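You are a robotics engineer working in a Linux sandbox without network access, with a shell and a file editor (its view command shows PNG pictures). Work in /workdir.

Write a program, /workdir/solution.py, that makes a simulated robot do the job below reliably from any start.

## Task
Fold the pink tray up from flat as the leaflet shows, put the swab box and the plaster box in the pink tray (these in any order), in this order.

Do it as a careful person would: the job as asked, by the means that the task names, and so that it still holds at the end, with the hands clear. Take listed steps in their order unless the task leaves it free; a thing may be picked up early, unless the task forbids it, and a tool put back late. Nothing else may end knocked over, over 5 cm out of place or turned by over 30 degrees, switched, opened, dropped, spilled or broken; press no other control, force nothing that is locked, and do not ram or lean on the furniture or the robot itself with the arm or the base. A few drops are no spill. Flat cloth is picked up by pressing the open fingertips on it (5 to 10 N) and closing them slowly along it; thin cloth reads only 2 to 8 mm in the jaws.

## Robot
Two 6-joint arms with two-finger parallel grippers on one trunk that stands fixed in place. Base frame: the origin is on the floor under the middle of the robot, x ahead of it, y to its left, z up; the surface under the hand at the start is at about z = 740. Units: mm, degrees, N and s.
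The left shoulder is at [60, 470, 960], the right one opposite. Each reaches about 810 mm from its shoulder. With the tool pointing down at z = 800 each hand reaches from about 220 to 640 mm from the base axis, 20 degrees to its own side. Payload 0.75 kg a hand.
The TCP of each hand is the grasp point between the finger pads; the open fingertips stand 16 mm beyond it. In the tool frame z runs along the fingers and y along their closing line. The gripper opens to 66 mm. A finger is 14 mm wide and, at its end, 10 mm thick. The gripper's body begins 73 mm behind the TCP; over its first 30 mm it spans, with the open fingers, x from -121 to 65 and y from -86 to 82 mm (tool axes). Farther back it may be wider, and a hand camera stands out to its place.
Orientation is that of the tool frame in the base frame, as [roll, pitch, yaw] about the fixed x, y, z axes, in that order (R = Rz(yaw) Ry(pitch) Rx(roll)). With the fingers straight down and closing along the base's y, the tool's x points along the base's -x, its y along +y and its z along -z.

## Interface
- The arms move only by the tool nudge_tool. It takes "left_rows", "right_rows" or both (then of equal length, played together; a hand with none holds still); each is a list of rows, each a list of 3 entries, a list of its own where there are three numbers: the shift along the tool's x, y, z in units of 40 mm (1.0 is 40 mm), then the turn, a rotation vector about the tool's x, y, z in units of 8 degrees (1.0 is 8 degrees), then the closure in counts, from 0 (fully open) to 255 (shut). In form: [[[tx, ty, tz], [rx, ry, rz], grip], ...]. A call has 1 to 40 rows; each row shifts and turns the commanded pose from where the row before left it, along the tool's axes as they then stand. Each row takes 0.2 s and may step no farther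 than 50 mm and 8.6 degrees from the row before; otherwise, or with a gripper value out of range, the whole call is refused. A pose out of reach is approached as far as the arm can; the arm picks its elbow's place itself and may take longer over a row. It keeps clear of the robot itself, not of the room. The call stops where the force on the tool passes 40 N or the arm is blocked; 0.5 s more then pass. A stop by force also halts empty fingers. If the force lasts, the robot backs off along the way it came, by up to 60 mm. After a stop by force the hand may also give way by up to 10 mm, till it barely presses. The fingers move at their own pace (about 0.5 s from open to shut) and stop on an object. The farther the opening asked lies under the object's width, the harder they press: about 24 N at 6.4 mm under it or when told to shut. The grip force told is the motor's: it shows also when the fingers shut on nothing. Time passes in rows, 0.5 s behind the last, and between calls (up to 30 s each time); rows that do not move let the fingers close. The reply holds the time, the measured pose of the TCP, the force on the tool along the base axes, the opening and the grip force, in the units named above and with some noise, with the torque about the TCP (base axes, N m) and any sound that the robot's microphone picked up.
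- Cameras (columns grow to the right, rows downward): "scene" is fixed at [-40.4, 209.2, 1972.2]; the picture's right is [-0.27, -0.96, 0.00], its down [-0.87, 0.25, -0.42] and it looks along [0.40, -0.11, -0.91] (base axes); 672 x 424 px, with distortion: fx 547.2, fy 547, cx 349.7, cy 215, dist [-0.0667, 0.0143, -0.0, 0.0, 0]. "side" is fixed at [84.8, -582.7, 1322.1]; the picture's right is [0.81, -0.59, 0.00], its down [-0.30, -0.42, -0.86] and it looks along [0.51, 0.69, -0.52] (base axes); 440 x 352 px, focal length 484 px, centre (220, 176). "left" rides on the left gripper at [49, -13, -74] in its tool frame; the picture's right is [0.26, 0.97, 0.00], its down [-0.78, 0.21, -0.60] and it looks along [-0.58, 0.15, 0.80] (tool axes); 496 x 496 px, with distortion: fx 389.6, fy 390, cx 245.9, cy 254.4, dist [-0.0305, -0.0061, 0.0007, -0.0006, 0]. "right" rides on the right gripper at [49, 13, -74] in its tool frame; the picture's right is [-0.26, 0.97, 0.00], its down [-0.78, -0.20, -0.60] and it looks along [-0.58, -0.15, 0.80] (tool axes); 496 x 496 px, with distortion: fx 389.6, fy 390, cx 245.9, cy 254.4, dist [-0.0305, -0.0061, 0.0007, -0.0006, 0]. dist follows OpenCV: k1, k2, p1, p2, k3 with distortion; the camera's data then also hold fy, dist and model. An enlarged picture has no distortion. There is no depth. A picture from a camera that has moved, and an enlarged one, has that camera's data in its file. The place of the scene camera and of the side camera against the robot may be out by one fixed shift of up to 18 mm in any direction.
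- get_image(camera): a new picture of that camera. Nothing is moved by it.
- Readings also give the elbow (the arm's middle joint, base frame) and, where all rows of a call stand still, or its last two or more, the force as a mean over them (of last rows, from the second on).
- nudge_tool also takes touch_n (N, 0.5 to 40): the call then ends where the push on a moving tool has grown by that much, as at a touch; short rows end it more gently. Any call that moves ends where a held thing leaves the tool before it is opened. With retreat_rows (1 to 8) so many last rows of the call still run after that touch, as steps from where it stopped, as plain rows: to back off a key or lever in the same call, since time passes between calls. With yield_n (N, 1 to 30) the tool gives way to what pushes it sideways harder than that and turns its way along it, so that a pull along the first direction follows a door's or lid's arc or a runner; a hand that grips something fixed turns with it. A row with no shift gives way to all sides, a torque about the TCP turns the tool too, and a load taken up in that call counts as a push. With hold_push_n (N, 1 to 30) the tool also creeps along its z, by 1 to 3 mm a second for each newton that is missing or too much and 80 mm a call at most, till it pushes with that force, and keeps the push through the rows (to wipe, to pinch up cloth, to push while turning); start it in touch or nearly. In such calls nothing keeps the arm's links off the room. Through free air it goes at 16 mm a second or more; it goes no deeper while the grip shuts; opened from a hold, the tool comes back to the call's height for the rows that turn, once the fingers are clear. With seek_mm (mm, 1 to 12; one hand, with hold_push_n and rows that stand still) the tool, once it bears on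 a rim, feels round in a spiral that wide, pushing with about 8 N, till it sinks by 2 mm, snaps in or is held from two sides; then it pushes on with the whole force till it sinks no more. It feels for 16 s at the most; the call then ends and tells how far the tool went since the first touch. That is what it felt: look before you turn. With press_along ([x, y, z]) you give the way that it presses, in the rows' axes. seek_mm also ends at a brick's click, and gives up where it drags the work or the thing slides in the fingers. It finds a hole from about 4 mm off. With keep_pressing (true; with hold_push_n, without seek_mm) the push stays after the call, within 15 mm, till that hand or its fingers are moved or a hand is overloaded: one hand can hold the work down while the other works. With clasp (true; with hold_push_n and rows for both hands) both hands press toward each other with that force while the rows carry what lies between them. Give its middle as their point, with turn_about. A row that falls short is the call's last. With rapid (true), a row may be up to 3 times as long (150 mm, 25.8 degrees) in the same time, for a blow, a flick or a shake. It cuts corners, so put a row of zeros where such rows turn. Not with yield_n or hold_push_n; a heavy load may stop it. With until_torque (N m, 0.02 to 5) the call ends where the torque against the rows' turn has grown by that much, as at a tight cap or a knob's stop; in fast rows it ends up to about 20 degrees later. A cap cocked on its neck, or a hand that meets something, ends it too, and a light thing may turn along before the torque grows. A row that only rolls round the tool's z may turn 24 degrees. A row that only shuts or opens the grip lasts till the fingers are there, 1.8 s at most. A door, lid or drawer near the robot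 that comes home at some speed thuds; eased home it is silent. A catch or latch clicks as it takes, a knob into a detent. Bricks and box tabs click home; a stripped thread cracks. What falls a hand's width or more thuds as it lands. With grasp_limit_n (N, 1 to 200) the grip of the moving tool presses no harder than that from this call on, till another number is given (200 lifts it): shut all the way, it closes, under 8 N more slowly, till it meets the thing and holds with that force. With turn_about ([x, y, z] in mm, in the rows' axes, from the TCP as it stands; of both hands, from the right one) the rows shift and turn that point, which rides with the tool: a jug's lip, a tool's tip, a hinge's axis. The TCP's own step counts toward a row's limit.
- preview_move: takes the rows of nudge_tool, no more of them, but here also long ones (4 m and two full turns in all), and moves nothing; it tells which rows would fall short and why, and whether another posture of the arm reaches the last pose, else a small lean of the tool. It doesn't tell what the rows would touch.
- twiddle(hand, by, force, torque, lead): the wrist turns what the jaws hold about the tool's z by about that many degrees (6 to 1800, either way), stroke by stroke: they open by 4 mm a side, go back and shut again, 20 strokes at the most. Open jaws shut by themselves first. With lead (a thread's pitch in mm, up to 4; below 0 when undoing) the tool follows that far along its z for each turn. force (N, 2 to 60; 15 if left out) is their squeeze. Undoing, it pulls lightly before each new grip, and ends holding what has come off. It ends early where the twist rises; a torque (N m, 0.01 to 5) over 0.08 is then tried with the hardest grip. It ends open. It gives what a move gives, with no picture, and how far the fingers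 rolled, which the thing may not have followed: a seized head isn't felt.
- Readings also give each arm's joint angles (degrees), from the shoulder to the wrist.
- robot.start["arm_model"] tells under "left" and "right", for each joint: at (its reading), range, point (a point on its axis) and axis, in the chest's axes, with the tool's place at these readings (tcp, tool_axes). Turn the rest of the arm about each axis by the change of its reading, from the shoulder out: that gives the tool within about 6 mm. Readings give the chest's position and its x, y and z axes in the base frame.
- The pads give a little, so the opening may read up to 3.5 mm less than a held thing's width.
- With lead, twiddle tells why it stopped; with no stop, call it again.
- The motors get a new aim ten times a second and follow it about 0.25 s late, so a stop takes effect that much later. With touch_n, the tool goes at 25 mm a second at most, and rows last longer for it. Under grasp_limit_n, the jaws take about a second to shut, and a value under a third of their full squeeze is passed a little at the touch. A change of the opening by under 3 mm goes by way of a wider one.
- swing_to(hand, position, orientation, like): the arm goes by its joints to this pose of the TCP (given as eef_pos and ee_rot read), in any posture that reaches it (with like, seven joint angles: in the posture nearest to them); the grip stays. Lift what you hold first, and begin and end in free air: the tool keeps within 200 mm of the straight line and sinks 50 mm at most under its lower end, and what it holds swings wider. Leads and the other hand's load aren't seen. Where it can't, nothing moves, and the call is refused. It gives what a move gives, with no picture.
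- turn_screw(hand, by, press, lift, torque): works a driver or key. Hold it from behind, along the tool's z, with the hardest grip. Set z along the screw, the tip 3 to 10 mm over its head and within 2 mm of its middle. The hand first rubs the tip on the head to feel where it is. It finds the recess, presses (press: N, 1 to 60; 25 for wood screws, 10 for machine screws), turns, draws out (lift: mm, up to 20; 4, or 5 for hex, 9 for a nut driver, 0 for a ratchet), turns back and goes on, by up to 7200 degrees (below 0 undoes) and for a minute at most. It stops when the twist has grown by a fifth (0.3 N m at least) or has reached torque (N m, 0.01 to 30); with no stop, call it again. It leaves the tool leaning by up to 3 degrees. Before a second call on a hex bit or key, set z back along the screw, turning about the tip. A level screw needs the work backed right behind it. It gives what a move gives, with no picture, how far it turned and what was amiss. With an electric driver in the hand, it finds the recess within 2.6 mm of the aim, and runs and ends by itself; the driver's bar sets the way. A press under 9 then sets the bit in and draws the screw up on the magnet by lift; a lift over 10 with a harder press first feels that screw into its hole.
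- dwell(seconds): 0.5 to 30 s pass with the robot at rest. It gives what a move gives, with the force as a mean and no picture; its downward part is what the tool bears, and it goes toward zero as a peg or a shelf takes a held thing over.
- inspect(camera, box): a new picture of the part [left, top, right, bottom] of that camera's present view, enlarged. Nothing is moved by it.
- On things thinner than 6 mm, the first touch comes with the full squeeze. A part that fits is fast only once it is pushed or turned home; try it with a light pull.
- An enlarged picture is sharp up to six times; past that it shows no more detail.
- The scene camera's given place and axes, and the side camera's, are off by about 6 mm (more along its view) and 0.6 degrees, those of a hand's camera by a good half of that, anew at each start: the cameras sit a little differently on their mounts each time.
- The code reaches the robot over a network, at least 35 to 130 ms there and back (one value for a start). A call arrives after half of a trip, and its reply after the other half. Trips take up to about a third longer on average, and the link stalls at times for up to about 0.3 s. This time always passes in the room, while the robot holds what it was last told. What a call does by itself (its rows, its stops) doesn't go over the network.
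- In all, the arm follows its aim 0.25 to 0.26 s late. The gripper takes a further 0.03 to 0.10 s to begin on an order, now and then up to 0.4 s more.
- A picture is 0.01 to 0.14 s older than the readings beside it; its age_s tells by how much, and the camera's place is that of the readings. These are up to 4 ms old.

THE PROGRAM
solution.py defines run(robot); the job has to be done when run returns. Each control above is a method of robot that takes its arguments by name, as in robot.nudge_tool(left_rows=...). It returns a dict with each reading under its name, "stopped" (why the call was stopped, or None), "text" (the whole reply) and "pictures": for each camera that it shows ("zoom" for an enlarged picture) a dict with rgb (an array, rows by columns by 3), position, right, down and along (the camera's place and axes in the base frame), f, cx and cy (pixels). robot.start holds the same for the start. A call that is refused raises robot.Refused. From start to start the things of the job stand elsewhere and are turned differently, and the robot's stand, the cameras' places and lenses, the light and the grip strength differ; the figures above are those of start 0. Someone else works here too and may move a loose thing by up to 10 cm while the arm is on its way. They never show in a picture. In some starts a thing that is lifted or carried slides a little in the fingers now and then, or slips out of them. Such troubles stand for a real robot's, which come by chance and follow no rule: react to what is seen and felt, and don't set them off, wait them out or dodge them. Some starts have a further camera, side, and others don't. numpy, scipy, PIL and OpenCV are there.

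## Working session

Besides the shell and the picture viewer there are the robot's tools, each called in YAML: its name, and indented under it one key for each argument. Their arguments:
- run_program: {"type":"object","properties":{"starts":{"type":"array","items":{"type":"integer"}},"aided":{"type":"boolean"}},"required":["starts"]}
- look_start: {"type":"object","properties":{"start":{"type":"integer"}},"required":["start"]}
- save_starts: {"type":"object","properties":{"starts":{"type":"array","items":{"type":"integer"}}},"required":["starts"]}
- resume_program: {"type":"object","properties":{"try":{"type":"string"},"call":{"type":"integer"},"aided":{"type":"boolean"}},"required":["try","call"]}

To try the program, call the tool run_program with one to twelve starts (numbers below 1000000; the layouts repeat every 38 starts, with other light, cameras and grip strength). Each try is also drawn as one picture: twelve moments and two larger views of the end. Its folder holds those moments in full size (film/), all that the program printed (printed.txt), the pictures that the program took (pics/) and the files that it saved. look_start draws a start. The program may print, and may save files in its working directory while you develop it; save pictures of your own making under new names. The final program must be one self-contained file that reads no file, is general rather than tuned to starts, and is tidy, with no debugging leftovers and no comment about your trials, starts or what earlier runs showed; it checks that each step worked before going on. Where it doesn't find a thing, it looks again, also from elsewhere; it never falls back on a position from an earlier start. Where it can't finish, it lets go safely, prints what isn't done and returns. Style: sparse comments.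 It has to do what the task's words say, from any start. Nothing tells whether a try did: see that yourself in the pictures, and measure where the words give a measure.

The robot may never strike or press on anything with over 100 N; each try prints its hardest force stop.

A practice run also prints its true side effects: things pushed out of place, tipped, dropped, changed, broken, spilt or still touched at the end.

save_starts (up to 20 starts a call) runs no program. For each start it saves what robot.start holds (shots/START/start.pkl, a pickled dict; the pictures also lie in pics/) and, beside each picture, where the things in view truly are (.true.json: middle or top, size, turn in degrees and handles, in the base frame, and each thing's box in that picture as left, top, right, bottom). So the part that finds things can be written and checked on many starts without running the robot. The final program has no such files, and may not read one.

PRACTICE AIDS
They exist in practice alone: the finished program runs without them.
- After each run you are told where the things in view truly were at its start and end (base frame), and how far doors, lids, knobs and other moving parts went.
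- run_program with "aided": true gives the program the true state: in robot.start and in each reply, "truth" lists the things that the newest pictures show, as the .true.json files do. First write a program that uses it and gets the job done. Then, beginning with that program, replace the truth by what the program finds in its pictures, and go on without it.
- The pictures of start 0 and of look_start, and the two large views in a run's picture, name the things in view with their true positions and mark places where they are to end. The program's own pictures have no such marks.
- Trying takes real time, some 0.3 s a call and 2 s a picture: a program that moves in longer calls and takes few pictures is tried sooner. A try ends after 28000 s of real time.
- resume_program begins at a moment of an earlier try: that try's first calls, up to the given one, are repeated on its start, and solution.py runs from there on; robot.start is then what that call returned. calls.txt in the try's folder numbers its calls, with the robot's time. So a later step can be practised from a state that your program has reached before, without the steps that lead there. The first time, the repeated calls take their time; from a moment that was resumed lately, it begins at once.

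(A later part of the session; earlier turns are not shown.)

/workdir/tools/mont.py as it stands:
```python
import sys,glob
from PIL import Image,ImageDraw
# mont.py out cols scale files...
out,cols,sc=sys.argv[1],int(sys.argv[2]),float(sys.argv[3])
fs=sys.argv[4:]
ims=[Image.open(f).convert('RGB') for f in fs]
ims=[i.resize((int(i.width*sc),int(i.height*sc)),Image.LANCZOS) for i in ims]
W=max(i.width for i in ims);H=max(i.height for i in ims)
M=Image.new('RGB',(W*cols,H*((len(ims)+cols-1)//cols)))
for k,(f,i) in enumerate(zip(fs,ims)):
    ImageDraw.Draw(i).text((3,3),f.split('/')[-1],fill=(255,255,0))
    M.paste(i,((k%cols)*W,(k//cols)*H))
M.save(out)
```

```bash
cd /workdir && cut -c1-200 runs/052_start16/log.txt | head -230
```

```text
3 press: l tip[-90.5   5.    3.6] err[-4.3  0.2 -0.7] F[  7.5   4.1 -21.1] [397.  -10.  -79.9] z0 t0 | 
4 press: l tip[-90.6   5.2   3.5] err[-4.4  0.4  0.3] F[  5.6   3.1 -20.6] [397.  -10.  -79.9] z0 t0 | 
drag  22/18 22/11 17/5 8/6 8/8 6/8 12/8 [3, 18]
11 dragged: l tip[-89.6   8.7   4.3] err[-2.5  2.6  1.2] F[ -1.2   1.1 -12.2] [391.  -12.  -85.2] z0 t0 | 
13 parked: [390.  -13.  -85.2] z0 t0 | 
left inl 1326 1822 rms 0.50 off [ 0.3 -0.2 -0.1 -1.3  1.7 -3.7] sag [0.0, -0.04, 0.03, 0.34, 0.26, 0.0] bp [ 6.5  0.9 -1.5] mp [ 2.6  2.4 -3. ] touch [-0.3  0.4]
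right inl 1315 1753 rms 0.49 off [-0.2 -0.2  0.2  0.  -1.7 -3.5] sag [0.0, 0.03, 0.03, 0.23, 0.36, 0.0] bp [-3.9 -0.   2.5] mp [-6.8 -3.1 -0.1] touch [-0.4  0.2]
46 held: l tip[-1.1 16.   8.7] err[1.1 0.1 0.5] F[ -5.4  -2.3 -18. ] [391.  -15.  -85.1] z0 t0 | 
47 down: r tip[   6.6 -126.9    3.5] err[ 0.9 -3.8  3.2] F[-15.6  12.8 -17.6] [391.  -15.  -85.1] z0 t0 | 
48 preload: r tip[   5.7 -115.9    4.4] err[0.1 0.7 0.9] F[-1.6  9.5 -1.2] [391.  -15.  -85.1] z0 t0 | FW=1
49 lifting 24: r tip[   9.  -112.7   14.5] err[ 3.3 -0.2 -8.2] F[2.3 5.6 4.8] [393.  -16.  -83.7] z0 t0 | FW=13
49   holder: l tip[-0.6 15.   8.5] err[ 1.5 -0.8  0.3] F[ -4.2 -10.  -16.5] [393.  -16.  -83.7] z0 t0 | FW=13
50 lifting 66: r tip[  8.9 -94.8  41.4] err[ 3.  -6.2 -6.2] F[-2.2  2.6 -3.2] [393.  -16.  -83.5] z0 t0 | FW=52
50   holder: l tip[-0.7 15.1  8.5] err[ 1.4 -0.8  0.2] F[ -2.2  -9.3 -17.4] [393.  -16.  -83.5] z0 t0 | FW=52
51 lift 88: r tip[  8.1 -74.8  50.6] err[ 2.  -3.8 -1.3] F[-6.5  6.5 -4.6] [393.  -16.  -83.6] z0 t0 | FW=80
52 free: r tip[   9.1 -122.5   70.5] err[ 2.9 -2.4 -4.5] F[-1.   0.2  3.3] [393.  -16.  -83.6] z0 t0 | FW=39
54 parked: [392.  -15.  -83.5] z0 t0 | 
56 held: l tip[-33.8  35.7   6.7] err[0.6 2.  2.5] F[ -3.7  -2.8 -17.4] [395.  -19.  -83.5] z0 t0 | FW=38
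57 down: r tip[  25.8 -112.4   14.2] err[-0.   0.4 -2.2] F[-2.5  2.6 -1.4] [395.  -19.  -83.5] z0 t0 | FW=38
58 preload: r tip[  28.2 -105.9   14.6] err[ 2.4  0.4 -1.9] F[-2.3  3.1 -0.7] [395.  -19.  -83.5] z0 t0 | FW=38
59 lift 90: r tip[ 27.5 -71.8  31.7] err[ 1.7 -2.4 -2.6] F[-3.7  4.9 -3.4] [395.  -19.  -83.4] z0 t0 | FW=87
60 fold 168: r tip[ 26.4 -38.9  14.7] err[ 0.9 -1.5  5.9] F[ -8.5   8.7 -21. ] [395.  -19.  -83.3] z0 t0 | FW=155 LFE=-42 RFE=-42
60   holder: l tip[-34.3  35.7   6.5] err[0.2 2.  2.2] F[ -1.4  -4.8 -18.1] [395.  -19.  -83.3] z0 t0 | FW=155 LFE=-42 RFE=-42
61 free: r tip[ 27.5 -84.3  71.3] err[ 2.  -0.2 -3.7] F[-0.9  0.1  2. ] [395.  -19.  -83.3] z0 t0 | FW=83 LFE=-33 RFE=-33
63 parked: [394.  -17.  -83.4] z0 t0 | RFE=-32
65 held: l tip[-13.2   7.2   7.3] err[-0.9  1.9  0.6] F[ -4.7  -2.  -18.2] [395.  -19.  -83.2] z0 t0 | FW=83 LFE=-32 RFE=-32
66 down: r tip[  9.2 122.4   3.4] err[-1.  -0.6  1.3] F[ -4.1   1.8 -13.1] [395.  -19.  -83.2] z0 t0 | FW=83 LFE=-32 RFE=-32
67 preload: r tip[  9.1 118.1   3.7] err[-1.2  1.5  0.3] F[  3.3 -10.   -0.9] [395.  -19.  -83.2] z0 t0 | FW=83 LFE=-32 RFE=-32
68 lifting 24: r tip[  6.7 103.    6.5] err[ -3.4  -9.6 -15.7] F[ 4.8 -7.7  1.6] [395.  -19.  -83.4] z0 t0 | FW=83 LFE=-32 RFE=-32
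68   holder: l tip[-13.4   7.3   7.2] err[-1.1  2.   0.6] F[ -3.2   3.5 -18.7] [395.  -19.  -83.4] z0 t0 | FW=83 LFE=-32 RFE=-32
69 lifting 66: r tip[10.  85.5 33.4] err[ -0.2  -3.1 -12.7] F[ 4.7 -6.6  2.4] [395.  -19.  -83.4] z0 t0 | FW=83 LFE=-32 RFE=-32
69   holder: l tip[-13.5   7.4   7.2] err[-1.2  2.1  0.6] F[ -2.7   4.  -19. ] [395.  -19.  -83.4] z0 t0 | FW=83 LFE=-32 RFE=-32
70 lift 88: r tip[10.7 70.3 39.3] err[  0.6  -0.8 -10.9] F[ 4.6 -5.4  1.2] [395.  -19.  -83.4] z0 t0 | FW=83 LFE=-32 RFE=-32
71 free: r tip[ 10.1 120.7  68.4] err[-0.   0.5 -6.6] F[ 0.5 -1.4  2.3] [395.  -19.  -83.3] z0 t0 | FW=83 LFE=-32 RFE=-32
73 parked: [395.  -17.  -83.3] z0 t0 | RFE=-32
75 held: l tip[-12.7   7.1   7.2] err[-0.4  1.8  0.5] F[ -3.   -1.6 -19.6] [397.  -20.  -83.4] z0 t0 | FW=83 LFE=-32 RFE=-32
76 down: r tip[  8.5 123.6   3.7] err[-1.8  0.6  1.5] F[-4.2  5.8 -6.4] [397.  -20.  -83.3] z0 t0 | FW=83 LFE=-32 RFE=-32
77 preload: r tip[  6.4 116.    3.6] err[-3.9 -0.5 -0. ] F[  3.2 -13.2   1.4] [397.  -20.  -83.3] z0 t0 | FW=83 LFE=-32 RFE=-32
78 lifting 24: r tip[  8.7 111.1  17.5] err[-1.5 -1.5 -4.8] F[  6.6 -15.5   2. ] [394.  -20.  -84.5] z0 t0 | BW=18 FW=83 LFE=-32 LOW=1 RFE=-31
78   holder: l tip[-12.7   6.6   7.2] err[-0.4  1.4  0.5] F[ -1.2   4.6 -19.7] [394.  -20.  -84.5] z0 t0 | BW=18 FW=83 LFE=-32 LOW=1 RFE=-31
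79 lifting 66: r tip[ 8.5 90.7 44.7] err[-1.6  2.1 -1.5] F[ 5.1 -9.4 -0.4] [394.  -20.  -84.6] z0 t0 | BW=61 FW=83 LFE=-32 RFE=-31
79   holder: l tip[-12.6   6.7   7.1] err[-0.4  1.5  0.5] F[ -1.3   4.7 -19.5] [394.  -20.  -84.6] z0 t0 | BW=61 FW=83 LFE=-32 RFE=-31
80 lift 88: r tip[10.2 71.  43.8] err[ 0.1 -0.1 -6.5] F[ 4.1 -6.1  2.3] [394.  -20.  -84.6] z0 t0 | BW=28 FW=83 LFE=-32 RFE=-31
81 free: r tip[ 13.8 121.3  70.1] err[ 3.7  1.  -4.9] F[ 0.1 -0.9  3. ] [394.  -20.  -84.6] z0 t0 | BW=28 FW=83 LFE=-32 RFE=-31
83 parked: [394.  -19.  -84.5] z0 t0 | RFE=-31
85 held: l tip[-11.9   7.8   7.1] err[0.4 2.6 0.4] F[ -2.9  -0.7 -18.2] [396.  -22.  -84.4] z0 t0 | BW=28 FW=83 LFE=-31 RFE=-31
86 down: r tip[  9.3 117.9   6.8] err[-0.9  0.3 -3.1] F[ 0.8 -1.8 -1. ] [396.  -22.  -84.4] z0 t0 | BW=28 FW=83 LFE=-31 RFE=-31
87 preload: r tip[ 10.3 112.1   6.5] err[ 0.1  1.  -3.5] F[ 3.6 -9.1  0.4] [396.  -22.  -84.4] z0 t0 | BW=32 FW=83 LFE=-31 RFE=-31
88 lifting 52: r tip[10.4 98.8 20.8] err[ 0.2  0.2 -4.2] F[ 4.6 -9.2  0.6] [396.  -22.  -84.4] z0 t0 | BW=57 FW=83 LFE=-31 RFE=-31
88   holder: l tip[-12.   8.   7.] err[0.2 2.8 0.3] F[ -0.7   4.8 -20.6] [396.  -22.  -84.4] z0 t0 | BW=57 FW=83 LFE=-31 RFE=-31
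89 lift 88: r tip[10.4 70.9 29.1] err[ 0.3 -0.2 -6. ] F[ 5.4 -7.7  3.9] [396.  -22.  -84.4] z0 t0 | BW=93 FW=83 LFE=-31 RFE=-31
90 free: r tip[ 12.8 120.5  70.3] err[ 2.7  0.3 -4.7] F[0.6 0.6 2.3] [396.  -22.  -84.4] z0 t0 | BW=47 FW=83 LFE=-31 RFE=-31
92 parked: [396.  -21.  -84.4] z0 t0 | LFE=-31 RFE=-31
94 held: l tip[-34.3 -33.8   5.8] err[0.2 2.6 1.5] F[  1.5   1.8 -16.6] [398.  -23.  -84.2] z0 t0 | BW=46 FW=83 LFE=-31 RFE=-31
95 down: r tip[ 24.1 107.7  18.9] err[-1.7 -0.7 -2.4] F[ 0.8 -2.2 -1. ] [398.  -23.  -84.2] z0 t0 | BW=46 FW=83 LFE=-31 RFE=-31
96 preload: r tip[ 24.7 101.8  16.9] err[-1.1 -0.1 -4.4] F[ 4.4 -8.2  0.2] [398.  -23.  -84.2] z0 t0 | BW=51 FW=83 LFE=-31 RFE=-31
97 lift 90: r tip[25.4 69.6 28.4] err[-0.4  0.1 -5.8] F[  5.8 -10.3   3.2] [398.  -23.  -84.4] z0 t0 | BW=94 FW=83 LFE=-31 RFE=-31
98 fold 168: r tip[27.3 43.6 17.7] err[1.7 6.2 8.8] F[ -5.1   3.  -14.1] [397.  -23.  -84.7] z0 t0 | BW=148 FW=83 LBE=-21 LFE=-31 RBE=-21 RFE=-31
98   holder: l tip[-34.5 -33.6   5.7] err[-0.   2.8  1.5] F[ -3.8   3.3 -17.4] [397.  -23.  -84.7] z0 t0 | BW=148 FW=83 LBE=-21 LFE=-31 RBE=-21 RFE=-31
99 free: r tip[27.4 83.8 73.1] err[ 1.9 -0.3 -1.9] F[-0.7  1.3  2.1] [397.  -23.  -84.7] z0 t0 | BW=78 FW=83 LBE=-10 LFE=-31 RBE=-10 RFE=-31
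101 parked: [398.  -21.  -84.9] z0 t0 | RFE=-31
103 held: l tip[-33.8 -34.5   6.1] err[0.6 1.9 1.8] F[ -1.9   0.4 -16.8] [399.  -23.  -84.8] z0 t0 | BW=78 FW=83 LBE=-10 LFE=-31 RBE=-10 RFE=-31
104 down: r tip[25.2 86.1 32.4] err[-0.6  0.3 -0.8] F[ 1.3 -1.6 -1.8] [399.  -23.  -84.8] z0 t0 | BW=78 FW=83 LBE=-10 LFE=-31 RBE=-10 RFE=-31
105 preload: r tip[25.1 79.3 27.6] err[-0.7 -0.1 -5.6] F[ 4.4 -6.8  1.8] [399.  -23.  -84.8] z0 t0 | BW=81 FW=83 LBE=-10 LFE=-31 RBE=-10 RFE=-31
106 lift 96: r tip[26.2 66.  30.1] err[ 0.4  1.4 -3.9] F[ 4.  -7.3  2.3] [399.  -23.  -84.8] z0 t0 | BW=101 FW=83 LBE=-10 LFE=-31 RBE=-10 RFE=-31
107 fold 178.1: r tip[24.6 40.4 16.3] err[-0.9  3.8 13.5] F[ -7.3   7.5 -17.8] [399.  -23.  -84.8] z0 t0 | BW=153 FW=83 LBE=-36 LFE=-31 RBE=-36 RFE=-31
107   holder: l tip[-34.2 -34.    6. ] err[0.3 2.4 1.7] F[ -4.9   3.3 -15.6] [399.  -23.  -84.8] z0 t0 | BW=153 FW=83 LBE=-36 LFE=-31 RBE=-36 RFE=-31
108 free: r tip[26.4 85.2 75.8] err[0.9 0.4 0.8] F[0.4 1.1 2. ] [399.  -23.  -84.8] z0 t0 | BW=85 FW=83 LBE=-26 LFE=-31 RBE=-26 RFE=-31
110 parked: [399. -20. -85.] z0 t0 | RFE=-31
EARS
112 down: r tip[112.9 107.2  17.9] err[-0.5  3.3  4.4] F[ 1.6 -2.7  0. ] [400.  -22.  -84.8] z0 t0 | BW=85 FW=83 LBE=-26 LFE=-31 RBE=-26 RFE=-31
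113 ear 9: r tip[130.2  59.6   6.4] err[-0.9 -1.6 -6.5] F[ 4.1 -6.7  2.6] [400.  -22.  -84.8] z0 t0 | BW=85 FW=83 LBE=-26 LFE=-31 RBE=17 RFE=-31
114 ear 58: r tip[118.9  30.4  14. ] err[ 1.   1.4 -0.4] F[ 1.4 -5.4  2.1] [400.  -22.  -84.8] z0 t0 | BW=85 FW=83 LBE=-26 LFE=-31 RBE=62 RFE=-31
115 ear 107: r tip[86.7 21.6 13.9] err[2.3 2.8 1.7] F[ 1.8 -4.1  1.4] [400.  -22.  -84.8] z0 t0 | BW=85 FW=83 LBE=-26 LFE=-31 RBE=108 RFE=-31
116 ear 156: r tip[55.7 40.   9.2] err[2.1 2.6 1.8] F[-3.5  4.5 -1.5] [401.  -22.  -84.8] z0 t0 | BW=82 FW=83 LBE=-26 LFE=-31 RBE=159 RFE=-31
117 ear 170: r tip[49.7 46.6  6.5] err[ 1.2 -0.  -0.1] F[-3.4  3.2 -0.8] [401.  -22.  -84.8] z0 t0 | BW=82 FW=83 LBE=-26 LFE=-31 RBE=169 RFE=-31
118 free: r tip[116.3  27.5  74.2] err[-0.6 -0.7 -0.8] F[-0.4  0.6  1.8] [401.  -22.  -84.8] z0 t0 | BW=82 FW=83 LBE=-26 LFE=-31 RBE=90 RFE=-31
120 parked: [400. -19. -85.] z0 t0 | LFE=-31 RFE=-31
122 down: r tip[ 112.4 -106.6    8.8] err[ 3.  -0.7 -3.8] F[-1.2  1.6 -1.7] [402.  -22.  -84.8] z0 t0 | BW=82 FW=83 LBE=-25 LFE=-31 RBE=90 RFE=-31
123 ear 4: r tip[130.5 -64.6  13.3] err[-0.3  0.7  0.3] F[ 3.  -2.7  2.3] [402.  -22.  -84.8] z0 t0 | BW=82 FW=83 LBE=-25 LFE=-31 RBE=90 RFE=6
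124 ear 52: r tip[120.9 -33.9  13.9] err[-0.  -1.9 -0.6] F[-2.   3.3 -1.7] [402.  -21.  -84.8] z0 t0 | BW=82 FW=84 LBE=-25 LFE=-31 RBE=90 RFE=56
125 ear 101: r tip[ 90.5 -19.1  11.9] err[ 1.4 -0.7 -1. ] F[-2.1  3.3 -1.1] [402.  -21.  -84.8] z0 t0 | BW=82 FW=84 LBE=-25 LFE=-31 RBE=90 RFE=102
126 ear 149: r tip[ 58.4 -33.    6.3] err[ 1.7  0.4 -1.4] F[-4.4  3.2 -2. ] [402.  -21.  -84.8] z0 t0 | BW=82 FW=83 LBE=-25 LFE=-31 RBE=90 RFE=152
127 ear 170: r tip[ 51.3 -45.3   5.5] err[ 2.9  1.3 -0.7] F[-4.   2.5 -1.9] [402.  -21.  -84.8] z0 t0 | BW=82 FW=83 LBE=-25 LFE=-31 RBE=90 RFE=170
128 free: r tip[116.1 -31.   72.5] err[-0.8 -2.9 -2.6] F[-0.9  0.9  2.6] [402.  -21.  -84.8] z0 t0 | BW=82 FW=83 LBE=-25 LFE=-31 RBE=90 RFE=90
130 parked: [401.  -20.  -84.8] z0 t0 | RFE=90
132 down: l tip[-117.2  103.3    4.2] err[-3.6 -0.4 -8.8] F[-3.6 -5.2 -1.4] [403.  -18.  -84.8] z0 t0 | BW=82 FW=83 LBE=-25 LFE=-31 RBE=90 RFE=90
133 ear 9: l tip[-132.4   61.4    7.4] err[-1.2  0.3 -5.5] F[-4.7 -4.9  1.8] [403.  -18.  -84.8] z0 t0 | BW=86 FW=83 LBE=14 LFE=-31 RBE=90 RFE=90
134 ear 58: l tip[-119.4   33.    13.7] err[-1.5  4.1 -0.7] F[-3.4 -4.1  2.3] [403.  -18.  -84.8] z0 t0 | BW=84 FW=83 LBE=58 LFE=-31 RBE=90 RFE=90
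135 ear 107: l tip[-86.3  22.3  10.7] err[-2.   3.5 -1.5] F[ 3.9  2.7 -1.4] [403.  -18.  -84.8] z0 t0 | BW=87 FW=83 LBE=106 LFE=-31 RBE=90 RFE=90
136 ear 156: l tip[-56.9  36.5   6.3] err[-3.3 -0.8 -1.1] F[ 7.8  5.4 -3.8] [403.  -18.  -84.8] z0 t0 | BW=86 FW=83 LBE=153 LFE=-31 RBE=90 RFE=90
137 ear 170: l tip[-50.2  43.4   6. ] err[-1.7 -3.1 -0.6] F[ 7.1  5.9 -3.9] [403. -19. -85.] z0 t0 | BW=85 FW=83 LBE=164 LFE=-31 RBE=90 RFE=90
138 free: l tip[-118.    26.9   75.2] err[-1.1 -1.1  0.2] F[0.8 0.4 2.1] [403. -19. -85.] z0 t0 | BW=81 FW=83 LBE=88 LFE=-31 RBE=90 RFE=90
140 parked: [403.  -19.  -84.9] z0 t0 | RFE=90
142 down: l tip[-110.7 -103.9    9.7] err[-1.5  2.1 -2.9] F[-0.7 -0.2 -2. ] [405.  -16.  -85.1] z0 t0 | BW=81 FW=83 LBE=87 LFE=-32 RBE=90 RFE=90
143 ear 4: l tip[-130.4  -64.9   13.3] err[0.4 0.6 0.3] F[-4.3 -1.6  2.4] [405.  -16.  -85.1] z0 t0 | BW=81 FW=81 LBE=87 LFE=6 RBE=90 RFE=90
144 ear 52: l tip[-121.5  -32.4   12.7] err[-0.4 -0.3 -1.8] F[ 3.   3.1 -1.4] [405.  -16.  -85.1] z0 t0 | BW=81 FW=84 LBE=87 LFE=56 RBE=90 RFE=90
145 ear 101: l tip[-90.9 -20.4  10.2] err[-1.8 -2.  -2.7] F[ 2.8  2.4 -1.4] [405.  -16.  -85.1] z0 t0 | BW=81 FW=84 LBE=87 LFE=102 RBE=90 RFE=90
146 ear 149: l tip[-59.4 -30.5   6.8] err[-2.6  3.  -0.9] F[ 5.5  1.8 -3.2] [405.  -16.  -85.1] z0 t0 | BW=81 FW=82 LBE=87 LFE=149 RBE=90 RFE=90
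147 ear 170: l tip[-51.2 -42.8   6.2] err[-2.7  3.9  0. ] F[ 5.8  2.1 -2.6] [405.  -16.  -85.1] z0 t0 | BW=81 FW=79 LBE=87 LFE=167 RBE=90 RFE=90
148 free: l tip[-117.6  -31.7   75. ] err[-0.6 -3.5  0. ] F[1.8 0.7 2.6] [405.  -16.  -85.1] z0 t0 | BW=81 FW=77 LBE=87 LFE=89 RBE=90 RFE=90
150 parked: [405.  -16.  -85.1] z0 t0 | RFE=90
SIDES
153 straight: r tip[47.  67.6 33. ] err[ 2.1  5.1 -0.7] F[  4.4 -10.5   1.9] [406. -18. -85.] z0 t0 | BW=92 FW=77 LBE=87 LFE=89 RBE=90 RFE=90
154 free: r tip[47.2 91.9 69.8] err[ 2.3  0.3 -5.2] F[-0.2 -0.3  2.1] [406.  -18.  -85.1] z0 t0 | BW=86 FW=77 LBE=87 LFE=89 RBE=90 RFE=90
155 straight: r tip[ 45.7 -68.   30.3] err[ 0.8 -5.5 -3.3] F[-2.1  7.7 -0.9] [406. -18. -85.] z0 t0 | BW=86 FW=92 LBE=87 LFE=89 RBE=90 RFE=90
156 free: r tip[ 46.  -90.5  77.1] err[1.2 0.9 2.1] F[-0.6  0.3  2.2] [406. -18. -85.] z0 t0 | BW=86 FW=82 LBE=87 LFE=89 RBE=90 RFE=90
158 parked: [403. -16. -85.] z0 t0 | RFE=90
160 held: l tip[11.4 -0.3  6.7] err[2.8 1.2 2.4] F[ -6.1  -4.4 -18.7] [405. -19. -85.] z0 t0 | BW=86 FW=82 LBE=87 LFE=89 RBE=90 RFE=90
161 down: r tip[206.    1.    1.9] err[0.8 1.  2.8] F[ -6.1   9.5 -12.2] [404. -19. -85.] z0 t0 | BW=86 FW=82 LBE=87 LFE=89 RBE=90 RFE=90
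162 preload: r tip[197.8  -0.6   1.9] err[-1.  -0.7 -0. ] F[-7.4  3.8 -5.3] [404. -19. -85.] z0 t0 | BW=86 FW=82 LBE=87 LFE=89 RBE=90 RFE=90
163 lifting 24: r tip[191.8  -1.4  31.2] err[-1.3 -1.4 -2.2] F[-2.7 -0.7  1. ] [404.  -19.  -85.1] z0 t0 | BW=86 FW=82 LBE=87 LFE=89 RBE=90 RFE=90 RIW=9 ROW=9 RWT=10
163   holder: l tip[11.2 -0.5  6.6] err[2.6 0.9 2.4] F[ -0.5  -3.7 -17.4] [404.  -19.  -85.1] z0 t0 | BW=86 FW=82 LBE=87 LFE=89 RBE=90 RFE=90 RIW=9 ROW=9 RWT=10
164 lifting 66: r tip[164.   -1.8  66.6] err[-0.6 -1.8 -1.5] F[-0.9  2.1  0.7] [404.  -19.  -85.1] z0 t0 | BW=86 FW=82 LBE=87 LFE=89 RBE=90 RFE=90 RIW=-2 ROW=3 RWT=6
164   holder: l tip[11.1 -0.6  6.6] err[2.5 0.8 2.4] F[ -1.   -2.4 -17.2] [404.  -19.  -85.1] z0 t0 | BW=86 FW=82 LBE=87 LFE=89 RBE=90 RFE=90 RIW=-2 ROW=3 RWT=6
165 lift 75: r tip[155.8  -2.4  72.6] err[-0.7 -2.5  0.3] F[-1.9  3.4 -0.6] [404.  -19.  -85.1] z0 t0 | BW=86 FW=82 LBE=87 LFE=89 RBE=90 RFE=90 RIW=-2 ROW=3 RWT=6
166 free: r tip[186.3  -1.7  83.3] err[ 0.8 -1.7 -1.7] F[-1.1  0.5  2.8] [404.  -18.  -85.1] z0 t0 | BW=86 FW=82 LBE=87 LFE=89 RBE=90 RFE=90 RIW=-2 ROW=3 RWT=6
168 parked: [403.  -18.  -85.1] z0 t0 | RFE=90 RIW=-2 ROW=3 RWT=6
170 held: l tip[9.7 0.2 6.6] err[1.1 1.6 2.4] F[  0.2   1.4 -18.4] [404.  -19.  -85.1] z0 t0 | BW=86 FW=82 LBE=87 LFE=89 RBE=90 RFE=90 RIW=-2 ROW=4 RWT=6
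171 down: r tip[205.7   0.8   1.9] err[1.1 0.8 2.8] F[ -8.   12.7 -15.8] [404.  -19.  -85.1] z0 t0 | BW=86 FW=82 LBE=87 LFE=89 RBE=90 RFE=90 RIW=-2 ROW=4 RWT=6
172 preload: r tip[198.2  -0.1   1.8] err[ 0.  -0.1 -0.1] F[-7.4  3.7 -5.5] [404.  -19.  -85.1] z0 t0 | BW=86 FW=82 LBE=87 LFE=89 RBE=90 RFE=90 RIW=-2 ROW=4 RWT=6
173 lifting 24: r tip[188.   -2.4  29.1] err[-1.  -2.4 -3.3] F[-2.  -1.5  1.5] [404.  -19.  -85.1] z0 t0 | BW=86 FW=82 LBE=87 LFE=89 RBE=90 RFE=90 RIW=6 ROW=12 RWT=17
173   holder: l tip[9.8 0.1 6.6] err[1.2 1.6 2.3] F[  1.3  -1.5 -19.7] [404.  -19.  -85.1] z0 t0 | BW=86 FW=82 LBE=87 LFE=89 RBE=90 RFE=90 RIW=6 ROW=12 RWT=17
174 lifting 66: r tip[157.8  -2.   61.7] err[ 1.2 -2.  -1.3] F[-4.9  4.3 -0.4] [404.  -19.  -85.1] z0 t0 | BW=86 FW=82 LBE=87 LFE=89 RBE=90 RFE=90 RIW=13 ROW=28 RWT=32
174   holder: l tip[9.8 0.1 6.6] err[1.2 1.6 2.3] F[  1.2  -1.7 -18.5] [404.  -19.  -85.1] z0 t0 | BW=86 FW=82 LBE=87 LFE=89 RBE=90 RFE=90 RIW=13 ROW=28 RWT=32
175 lift 67: r tip[156.7  -2.   62.4] err[ 1.  -2.  -0.9] F[-3.5  4.  -0.7] [404.  -19.  -85.1] z0 t0 | BW=86 FW=82 LBE=87 LFE=89 RBE=90 RFE=90 RIW=13 ROW=28 RWT=33
176 free: r tip[185.5  -1.7  81.4] err[ 0.7 -1.7 -3.6] F[ 0.5 -0.1  1.9] [404.  -19.  -85.1] z0 t0 | BW=86 FW=82 LBE=87 LFE=89 RBE=90 RFE=90 ROW=9 RWT=13
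178 parked: [404.  -19.  -85.1] z0 t0 | RFE=90 ROW=9 RWT=13
180 held: l tip[-35.7  -0.8   6.5] err[0.7 0.6 2.2] F[ -1.3  -0.6 -19.6] [404.  -20.  -85.1] z0 t0 | BW=86 FW=82 LBE=87 LFE=89 RBE=90 RFE=90 ROW=9 RWT=13
181 under: r tip[189.2   0.6   9.7] err[ 0.7  0.6 -1.6] F[-1.4  3.  -2. ] [404.  -20.  -85.1] z0 t0 | BW=86 FW=82 LBE=87 LFE=89 RBE=90 RFE=90 ROW=9 RWT=13
182 raised: r tip[174.   -0.9  61.3] err[ 2.4 -0.9 -2.4] F[-3.6  3.5 -0.5] [404.  -20.  -85.1] z0 t0 | BW=86 FW=82 LBE=87 LFE=89 RBE=90 RFE=90 RIW=12 ROW=32 RWT=49
183 roll [58. 50. 10.] w65.9: r tip[142.1   0.7  67.2] err[ 1.   0.6 -2. ] F[-2.1  1.8 -1.6] [404. -20. -85.] z0 t0 | BW=86 FW=82 LBE=87 LFE=89 RBE=90 RFE=90 RIW=10 ROW=59 RWT=52
184 roll [80. 50. 10.] w65.8: r tip[115.1   0.6  64.3] err[ 2.4  0.5 -0.3] F[-2.8  2.5 -1. ] [404.  -20.  -85.1] z0 t0 | BW=86 FW=82 LBE=87 LFE=89 RBE=90 RFE=90 RIW=9 ROW=82 RWT=49
185 roll [90. 56. 10.] w65.9: r tip[102.7   0.4  63.3] err[ 3.3  0.4 -0.8] F[-4.6  4.2 -0.7] [404. -20. -85.] z0 t0 | BW=86 FW=82 LBE=87 LFE=89 RBE=94 RFE=93 RIW=11 ROW=91 RWT=57
186 roll [91. 78. 11.] w65.8: r tip[96.8  0.5 50.4] err[2.1 0.4 0.3] F[-4.8  3.3 -3. ] [404.  -20.  -85.1] z0 t0 | BW=85 FW=83 LBE=87 LFE=89 RBE=99 RFE=96 RIW=12 ROW=91 RWT=80
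187 roll [91. 95. 16.] w39.2: r tip[83.3 -0.  39.6] err[ 0.3 -0.1  0.1] F[-3.7  4.  -3. ] [404. -20. -85.] z0 t0 | BW=86 FW=86 LBE=87 LFE=89 RBE=89 RFE=91 RIW=14 ROW=89 RWT=102
188 roll [ 90. 102.  30.] w28.6: r tip[80.6 -0.2 31. ] err[-0.8 -0.2  0.1] F[-0.6  0.4 -3.8] [404. -20. -85.] z0 t0 | BW=86 FW=86 LBE=87 LFE=89 RBE=89 RFE=90 RIW=32 ROW=89 RWT=101
189 roll [ 90. 102.  45.] w22.5: r tip[80.4  0.8 19.1] err[ 0.   0.8 -1.6] F[-2.   2.4 -3.8] [404. -20. -85.] z0 t0 | BW=86 FW=86 LBE=87 LFE=89 RBE=90 RFE=91 RIW=49 ROW=90 RWT=103
190 roll [ 89. 100.  56.] w23.1: r tip[80.6 -0.8  7.1] err[ 0.3 -0.9 -3.3] F[ 1.7 -0.6 -2.7] [404. -20. -85.] z0 t0 | BW=86 FW=86 LBE=87 LFE=89 RBE=90 RFE=90 RIW=57 ROW=90 RWT=102
191 pinch w5.7: r tip[88.3 -0.2  7.1] err[-0.1 -0.2 -1.9] F[ 5.9 -6.   1.9] [404. -20. -85.] z0 t0 | BW=86 FW=84 LBE=87 LFE=89 RBE=90 RFE=90 RIW=108 ROW=90 RWT=72
192 rest w5.7: r tip[88.2 -0.2  7.2] err[-0.1 -0.   0.1] F[ 1.  -1.2 -2.6] [404. -20. -85.] z0 t0 | BW=86 FW=84 LBE=87 LFE=89 RBE=90 RFE=90 RIW=108 ROW=90 RWT=72
193 down w5.7: r tip[88.1 -0.   7.3] err[-0.1  0.1  2. ] F[  0.4  -0.5 -16.1] [404. -20. -85.] z0 t0 | BW=86 FW=84 LBE=87 LFE=89 RBE=90 RFE=90 RIW=108 ROW=90 RWT=72
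194 light w6.4: r tip[88.2  0.1  6.9] err[0.1 0.2 1.6] F[  0.5   0.2 -11.7] [404. -20. -85.] z0 t0 | BW=86 FW=84 LBE=87 LFE=89 RBE=90 RFE=90 RIW=104 ROW=90 RWT=76
195 open w10.2: r tip[89.3 -0.3  6.7] err[ 1.2 -0.5 -0.1] F[0.5 2.2 0.3] [404. -20. -85.] z0 t0 | BW=86 FW=84 LBE=87 LFE=89 RBE=90 RFE=90 RIW=100 ROW=90 RWT=79
196 wide w65.9: r tip[81.2 -1.1 15.7] err[ 1.1 -1.3  0.9] F[-3.7  3.7  0. ] [404. -20. -85.] z0 t0 | BW=86 FW=84 LBE=87 LFE=89 RBE=90 RFE=90 RIW=100 ROW=89 RWT=80
197 free: r tip[80.1 -3.5 80.5] err[ 0.1 -3.7 -4.5] F[-0.9 -0.   2.2] [404. -20. -85.] z0 t0 | BW=86 FW=84 LBE=87 LFE=89 RBE=90 RFE=90 RIW=99 ROW=89 RWT=80
199 parked: [402.  -18.  -84.9] z0 t0 | RFE=90 RIW=99 ROW=89 RWT=80
201 held: r tip[-10.   -2.3   5.8] err[-1.1 -0.6  1.5] F[  1.    0.2 -18.6] [403.  -17.  -84.9] z0 t0 | BW=86 FW=84 LBE=87 LFE=89 RBE=90 RFE=90 RIW=99 ROW=89 RWT=80
202 down: l tip[-207.    -0.3    1.8] err[-1.7 -0.3  2.7] F[ 12.4   8.9 -15.5] [403.  -17.  -84.9] z0 t0 | BW=86 FW=84 LBE=87 LFE=89 RBE=90 RFE=90 RIW=99 ROW=89 RWT=80
203 preload: l tip[-196.6   -3.     2. ] err[ 2.2 -3.   0.3] F[ 3.9  1.8 -3.2] [403.  -17.  -84.9] z0 t0 | BW=86 FW=84 LBE=87 LFE=89 RBE=90 RFE=90 RIW=99 ROW=89 RWT=80
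204 lifting 24: l tip[-191.2   -4.    28.8] err[ 2.  -3.9 -4.4] F[ 1.3 -0.3  2.3] [403.  -17.  -84.9] z0 t0 | BW=86 FW=84 LBE=87 LFE=89 LIW=1 LWT=1 RBE=90 RFE=90 RIW=99 ROW=89 RWT=80
204   holder: r tip[-10.1  -2.3   5.8] err[-1.2 -0.5  1.5] F[ -4.3   1.6 -18.5] [403.  -17.  -84.9] z0 t0 | BW=86 FW=84 LBE=87 LFE=89 LIW=1 LWT=1 RBE=90 RFE=90 RIW=99 ROW=89 RWT=80
205 lifting 66: l tip[-166.7   -1.8   64.8] err[-2.  -1.7 -3.1] F[ 3.4  2.6 -0.7] [403.  -17.  -84.9] z0 t0 | BW=86 FW=84 LBE=87 LFE=89 LIW=1 LWT=1 RBE=90 RFE=90 RIW=99 ROW=89 RWT=80
205   holder: r tip[-10.2  -2.3   5.8] err[-1.3 -0.5  1.5] F[ -4.2   1.5 -18.7] [403.  -17.  -84.9] z0 t0 | BW=86 FW=84 LBE=87 LFE=89 LIW=1 LWT=1 RBE=90 RFE=90 RIW=99 ROW=89 RWT=80
206 lift 75: l tip[-158.9   -1.5   69.5] err[-2.4 -1.5 -2.6] F[ 4.3  2.1 -0.9] [403.  -17.  -84.9] z0 t0 | BW=86 FW=84 LBE=87 LFE=89 LIW=1 LWT=1 RBE=90 RFE=90 RIW=99 ROW=89 RWT=80
207 free: l tip[-188.     0.1   80.9] err[-2.5  0.1 -4.1] F[ 0.8 -0.1  2.1] [403.  -17.  -84.9] z0 t0 | BW=86 FW=84 LBE=87 LFE=89 LIW=1 LWT=1 RBE=90 RFE=90 RIW=99 ROW=89 RWT=80
209 parked: [402.  -18.  -84.8] z0 t0 | LIW=1 LWT=1 RFE=90 RIW=99 ROW=89 RWT=80
211 held: r tip[-9.6 -0.1  5.8] err[-0.7  1.6  1.6] F[ -0.4   1.  -19.4] [403. -15. -85.] z0 t0 | BW=86 FW=84 LBE=87 LFE=89 LIW=1 LWT=1 RBE=90 RFE=90 RIW=99 ROW=89 RWT=80
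212 down: l tip[-205.9    1.7    2. ] err[-0.7  1.7  2.9] F[  9.    6.4 -12.5] [403. -15. -85.] z0 t0 | BW=86 FW=84 LBE=87 LFE=89 LIW=1 LWT=1 RBE=90 RFE=90 RIW=99 ROW=89 RWT=80
213 preload: l tip[-197.6   -2.5    2. ] err[ 1.1 -2.5  0.1] F[ 4.4  3.  -2.3] [403. -15. -85.] z0 t0 | BW=86 FW=84 LBE=87 LFE=89 LIW=1 LWT=1 RBE=90 RFE=90 RIW=99 ROW=89 RWT=80
214 lifting 24: l tip[-192.3   -3.4   28.5] err[-0.1 -3.4 -4.6] F[ 2.1 -0.9  2.3] [403. -15. -85.] z0 t0 | BW=86 FW=84 LBE=87 LFE=89 LIW=7 LOW=10 LWT=8 RBE=90 RFE=90 RIW=99 ROW=89 RWT=80
214   holder: r tip[-9.6 -0.3  5.8] err[-0.6  1.4  1.5] F[ -2.2  -1.3 -17.1] [403. -15. -85.] z0 t0 | BW=86 FW=84 LBE=87 LFE=89 LIW=7 LOW=10 LWT=8 RBE=90 RFE=90 RIW=99 ROW=89 RWT=80
215 lifting 66: l tip[-166.1   -3.8   62.8] err[-3.6 -3.8 -3.9] F[ 5.1  3.2 -1.2] [403. -15. -85.] z0 t0 | BW=86 FW=84 LBE=87 LFE=89 LIW=14 LOW=21 LWT=30 RBE=90 RFE=90 RIW=99 ROW=89 RWT=80
215   holder: r tip[-9.6 -0.3  5.8] err[-0.6  1.4  1.5] F[ -1.6  -2.6 -16.2] [403. -15. -85.] z0 t0 | BW=86 FW=84 LBE=87 LFE=89 LIW=14 LOW=21 LWT=30 RBE=90 RFE=90 RIW=99 ROW=89 RWT=80
216 lift 72: l tip[-160.7   -3.5   65.2] err[-4.  -3.4 -4.4] F[ 5.2  3.4 -1. ] [403. -15. -85.] z0 t0 | BW=86 FW=84 LBE=87 LFE=89 LIW=14 LOW=22 LWT=37 RBE=90 RFE=90 RIW=99 ROW=89 RWT=80
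217 free: l tip[-188.4   -1.4   81.4] err[-2.7 -1.3 -3.6] F[-0.   0.7  2. ] [403. -15. -85.] z0 t0 | BW=86 FW=84 LBE=87 LFE=89 LOW=6 LWT=14 RBE=90 RFE=90 RIW=99 ROW=89 RWT=80
219 parked: [402. -16. -85.] z0 t0 | LWT=14 RFE=90 RIW=99 ROW=89 RWT=80
221 held: r tip[35.  -0.3  5.8] err[-1.   1.4  1.6] F[ -1.3   2.3 -17.7] [404. -13. -85.] z0 t0 | BW=86 FW=84 LFE=89 LOW=6 LWT=14 RBE=90 RFE=90 RIW=99 ROW=89 RWT=80
222 under: l tip[-189.7   -1.7    5.6] err[-0.  -1.7 -1.5] F[ 2.8  3.2 -1.6] [404. -13. -85.] z0 t0 | BW=86 FW=84 LBE=87 LFE=89 LOW=6 LWT=14 RBE=90 RFE=90 RIW=99 ROW=89 RWT=80
223 raised: l tip[-174.1   -0.6   61.1] err[-2.5 -0.6 -2.6] F[ 4.7  0.9 -1.3] [404.  -13.  -84.8] z0 t0 | BW=86 FW=84 LBE=87 LFE=89 LIW=11 LOW=28 LWT=55 RBE=90 RFE=90 RIW=99 ROW=89 RWT=80
224 roll [58. 50. 10.] w65.8: l tip[-142.6   -0.4   65.7] err[-1.5 -0.4 -3.5] F[ 3.7  2.6 -1.3] [404. -13. -85.] z0 t0 | BW=86 FW=84 LBE=87 LFE=89 LIW=10 LOW=54 LWT=61 RBE=90 RFE=90 RIW=99 ROW=89 RWT=
225 roll [80. 50. 10.] w65.9: l tip[-114.1   -0.7   63.9] err[-1.4 -0.7 -0.7] F[ 4.   2.7 -1.9] [404.  -13.  -84.9] z0 t0 | BW=86 FW=84 LBE=88 LFE=89 LIW=8 LOW=80 LWT=55 RBE=90 RFE=90 RIW=99 ROW=89 RW
226 roll [90. 56. 10.] w65.9: l tip[-101.2   -0.2   63.8] err[-1.8 -0.2 -0.3] F[ 4.2  3.  -1.6] [404. -13. -85.] z0 t0 | BW=86 FW=84 LBE=90 LFE=90 LIW=9 LOW=90 LWT=60 RBE=90 RFE=90 RIW=99 ROW=89 RWT=8
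227 roll [91. 78. 11.] w65.8: l tip[-96.    0.3  49. ] err[-1.2  0.3 -1.2] F[ 5.4  3.8 -2.5] [404. -13. -85.] z0 t0 | BW=86 FW=84 LBE=90 LFE=90 LIW=10 LOW=90 LWT=87 RBE=90 RFE=90 RIW=99 ROW=89 RWT=80
228 roll [91. 95. 16.] w39.7: l tip[-83.2   0.6  39.7] err[-0.2  0.6  0.2] F[ 5.3  3.2 -3.5] [404. -13. -85.] z0 t0 | BW=86 FW=86 LBE=91 LFE=90 LIW=12 LOW=91 LWT=103 RBE=90 RFE=90 RIW=98 ROW=89 RWT=81
229 roll [ 90. 102.  30.] w27.6: l tip[-79.3   0.7  33. ] err[2.2 0.7 2.1] F[-1.8 -0.5 -3.4] [404. -13. -85.] z0 t0 | BW=86 FW=86 LBE=90 LFE=90 LIW=25 LOW=91 LWT=105 RBE=90 RFE=90 RIW=98 ROW=89 RWT=81
230 roll [ 90. 102.  45.] w24.4: l tip[-79.   -0.6  22. ] err[ 1.4 -0.6  1.3] F[ 3.5  2.3 -4.8] [404. -13. -85.] z0 t0 | BW=86 FW=86 LBE=90 LFE=90 LIW=43 LOW=90 LWT=104 RBE=90 RFE=90 RIW=98 ROW=89 RWT
231 roll [ 89. 100.  56.] w23.4: l tip[-80.2   0.5   7.7] err[ 0.2  0.5 -2.6] F[-2.4 -1.3 -2.3] [404. -13. -85.] z0 t0 | BW=86 FW=86 LBE=90 LFE=90 LIW=56 LOW=90 LWT=103 RBE=90 RFE=90 RIW=98 ROW=89 RWT
232 pinch w5.7: l tip[-87.8   1.1   8.5] err[ 0.6  1.1 -0.5] F[-5.9 -4.6  0.5] [404.  -14.  -85.2] z0 t0 | BW=86 FW=86 LBE=90 LFE=90 LIW=107 LOW=90 LWT=74 RBE=90 RFE=90 RIW=98 ROW=89 RWT=81
233 rest w5.7: l tip[-87.9   1.1   8.4] err[-0.1  0.  -0.1] F[ 4.6  3.2 -1.9] [404.  -14.  -85.2] z0 t0 | BW=86 FW=86 LBE=90 LFE=90 LIW=107 LOW=90 LWT=74 RBE=90 RFE=90 RIW=98 ROW=89 RWT=81
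234 down w5.7: l tip[-87.8   1.2   8.3] err[0.1 0.1 1.9] F[ -3.2  -1.1 -14.6] [404.  -14.  -85.2] z0 t0 | BW=86 FW=86 LBE=90 LFE=90 LIW=107 LOW=90 LWT=74 RBE=90 RFE=90 RIW=98 ROW=89 RWT=81
235 light w5.9: l tip[-87.9   1.1   8. ] err[-0.   0.1  1.6] F[ -2.4  -1.8 -11. ] [404.  -14.  -85.2] z0 t0 | BW=86 FW=86 LBE=90 LFE=90 LIW=103 LOW=90 LWT=77 RBE=90 RFE=90 RIW=98 ROW=89 RWT=81
236 open w10.4: l tip[-89.9  -0.1   8. ] err[-2.  -1.1 -0.1] F[ 0.7  0.6 -0.1] [404.  -14.  -85.2] z0 t0 | BW=86 FW=86 LBE=90 LFE=90 LIW=99 LOW=90 LWT=81 RBE=90 RFE=90 RIW=98 ROW=89 RWT=81
237 wide w66.1: l tip[-82.6   0.6  14.6] err[-2.6 -0.4 -1.4] F[ 4.3  3.1 -1.7] [404.  -14.  -85.2] z0 t0 | BW=86 FW=86 LBE=90 LFE=90 LIW=98 LOW=89 LWT=82 RBE=90 RFE=90 RIW=98 ROW=89 RWT=81
238 free: l tip[-81.3  -1.3  79.8] err[-1.4 -2.2 -5.2] F[ 1.  -0.2  1.5] [405.  -14.  -85.2] z0 t0 | BW=86 FW=86 LBE=90 LFE=90 LIW=97 LOW=89 LWT=82 RBE=90 RFE=90 RIW=98 ROW=89 RWT=81
240 parked: [404. -14. -85.] z0 t0 | LWT=82 RFE=90 RIW=98 ROW=89 RWT=81
```

```bash
cd /workdir && python tools/mont.py view/m.png 4 0.6 $(ls runs/052_start16/pics/*zoom.png | sed -n '1p;2p;3p;4p;7p;9p;10p;11p;13p;14p;16p;17p') && python -c "
from PIL import Image; import json
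print(Image.open('runs/052_start16/pics/'+sorted(__import__('os').listdir('runs/052_start16/pics'))[-1]).size)
" ; ls runs/052_start16/pics/*zoom.png | wc -l; cat $(ls runs/052_start16/pics/*zoom.json | head -1); cat tools/tru.py; cat shots/16/pics/000_scene.true.json | head -c 2500
```

```text
(672, 422)
20
{"position": [182.1, 376.8, 1852.5], "right": [-0.8616, -0.5076, 0.0], "down": [-0.4537, 0.77, -0.4486], "along": [0.2277, -0.3865, -0.8938], "f": 1443.2, "cx": 307.1, "cy": 82.1, "age_s": 0.036}import json,glob,numpy as np
def things(s):
    th={}
    for f in glob.glob(f'/workdir/shots/{s}/pics/*.true.json'):
        for t in json.load(open(f))['things']: th[t['name']]=t
    return th
def frame(th):
    t=th['pink tray']; c=np.array(t['centre'][:2]); y=t['yaw']; y=y if y<0 else y-180
    a=np.radians(y); u=np.array([np.cos(a),np.sin(a)]); num=den=0
    for n,p in th.items():
        if n.startswith('pink tray') and 'wall' in n and ('left' in n or 'right' in n):
            for k in('centre','pivot'):
                d=np.array(p[k][:2])-c; l=d@u; num+=l*(u[0]*d[1]-u[1]*d[0]); den+=l*l
    return c,y+(np.degrees(num/den) if den else 0)
{"time_s": 0.0, "things": [{"name": "pink tray", "centre": [396.0, -9.0, 741.0], "size": [181.0, 122.0, 2.0], "yaw": -80.0, "tilt": 0, "foot_top_z": [740.0, 742.0], "box": [311, 222, 396, 316]}, {"name": "swab box", "centre": [585.0, 146.0, 758.0], "size": [54.0, 86.0, 36.0], "yaw": 137.0, "tilt": 0, "foot_top_z": [740.0, 776.0], "box": [213, 262, 262, 302]}, {"name": "pink tray inside", "top": [400.0, -8.0, 742.0], "size": [142.0, 96.0], "yaw": -80.0}, {"name": "plaster box", "centre": [600.0, -189.0, 758.0], "size": [54.0, 86.0, 36.0], "yaw": -21.0, "tilt": 0, "foot_top_z": [740.0, 776.0], "box": [295, 138, 339, 181]}, {"name": "pink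 tray right inner wall", "centre": [425.0, -172.0, 741.0], "handles": [[428.0, -187.0, 741.0]], "moves": "turns", "axis": [-0.98, -0.17, 0.0], "pivot": [421.0, -150.0, 741.0], "now": 0.0, "shut_open": [90.0, 0.0], "box": [352, 187, 407, 219]}, {"name": "pink tray right front ear", "centre": [334.0, -137.0, 741.0], "handles": [[342.0, -158.0, 741.0]], "moves": "turns", "axis": [-0.98, -0.17, 0.0], "pivot": [328.0, -111.0, 741.0], "now": 0.0, "shut_open": [90.0, 0.0], "box": [397, 220, 418, 248]}, {"name": "pink tray right wall top", "centre": [421.0, -147.0, 741.0], "moves": "turns", "axis": [-0.98, -0.17, 0.0], "pivot": [420.0, -145.0, 741.0], "now": 0.0, "shut_open": [90.0, 0.0], "box": [351, 203, 402, 221]}, {"name": "pink tray right outer wall", "centre": [416.0, -122.0, 741.0], "moves": "turns", "axis": [-0.98, -0.17, 0.0], "pivot": [412.0, -99.0, 741.0], "now": 0.0, "shut_open": [90.0, 0.0], "box": [343, 205, 403, 240]}, {"name": "pink tray right back ear", "centre": [498.0, -108.0, 741.0], "handles": [[498.0, -131.0, 741.0]], "moves": "turns", "axis": [-0.98, -0.17, 0.0], "pivot": [495.0, -81.0, 741.0], "now": 0.0, "shut_open": [90.0, 0.0], "box": [323, 198, 350, 223]}, {"name": "pink tray front wall", "centre": [313.0, -24.0, 741.0], "moves": "turns", "axis": [-0.17, 0.98, 0.0], "pivot": [336.0, -20.0, 741.0], "now": 0.0, "shut_open": [90.0, 0.0], "box": [367, 241, 416, 324]}, {"name": "pink tray back wall", "centre": [480.0, 6.0, 741.0], "moves": "turns", "axis": [0.17, -0.98, 0.0], "pivot": [456.0, 1.0, 741.0], "now": -0.0, "shut_open": [90.0, 0.0], "box": [291, 217, 342, 296]}, {"name": "black travel pack", "centre": [477.0, -470.0, 776.0], "size": [84.0, 44.0, 72.0], "yaw": 94.0, "tilt": 0, "foot_top_z": [740.0, 812.0]}, {"name": "pink tray left front ear", "centre":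 [295.0, 90.0, 741.0], "handles": [[295.0, 112.0,
```

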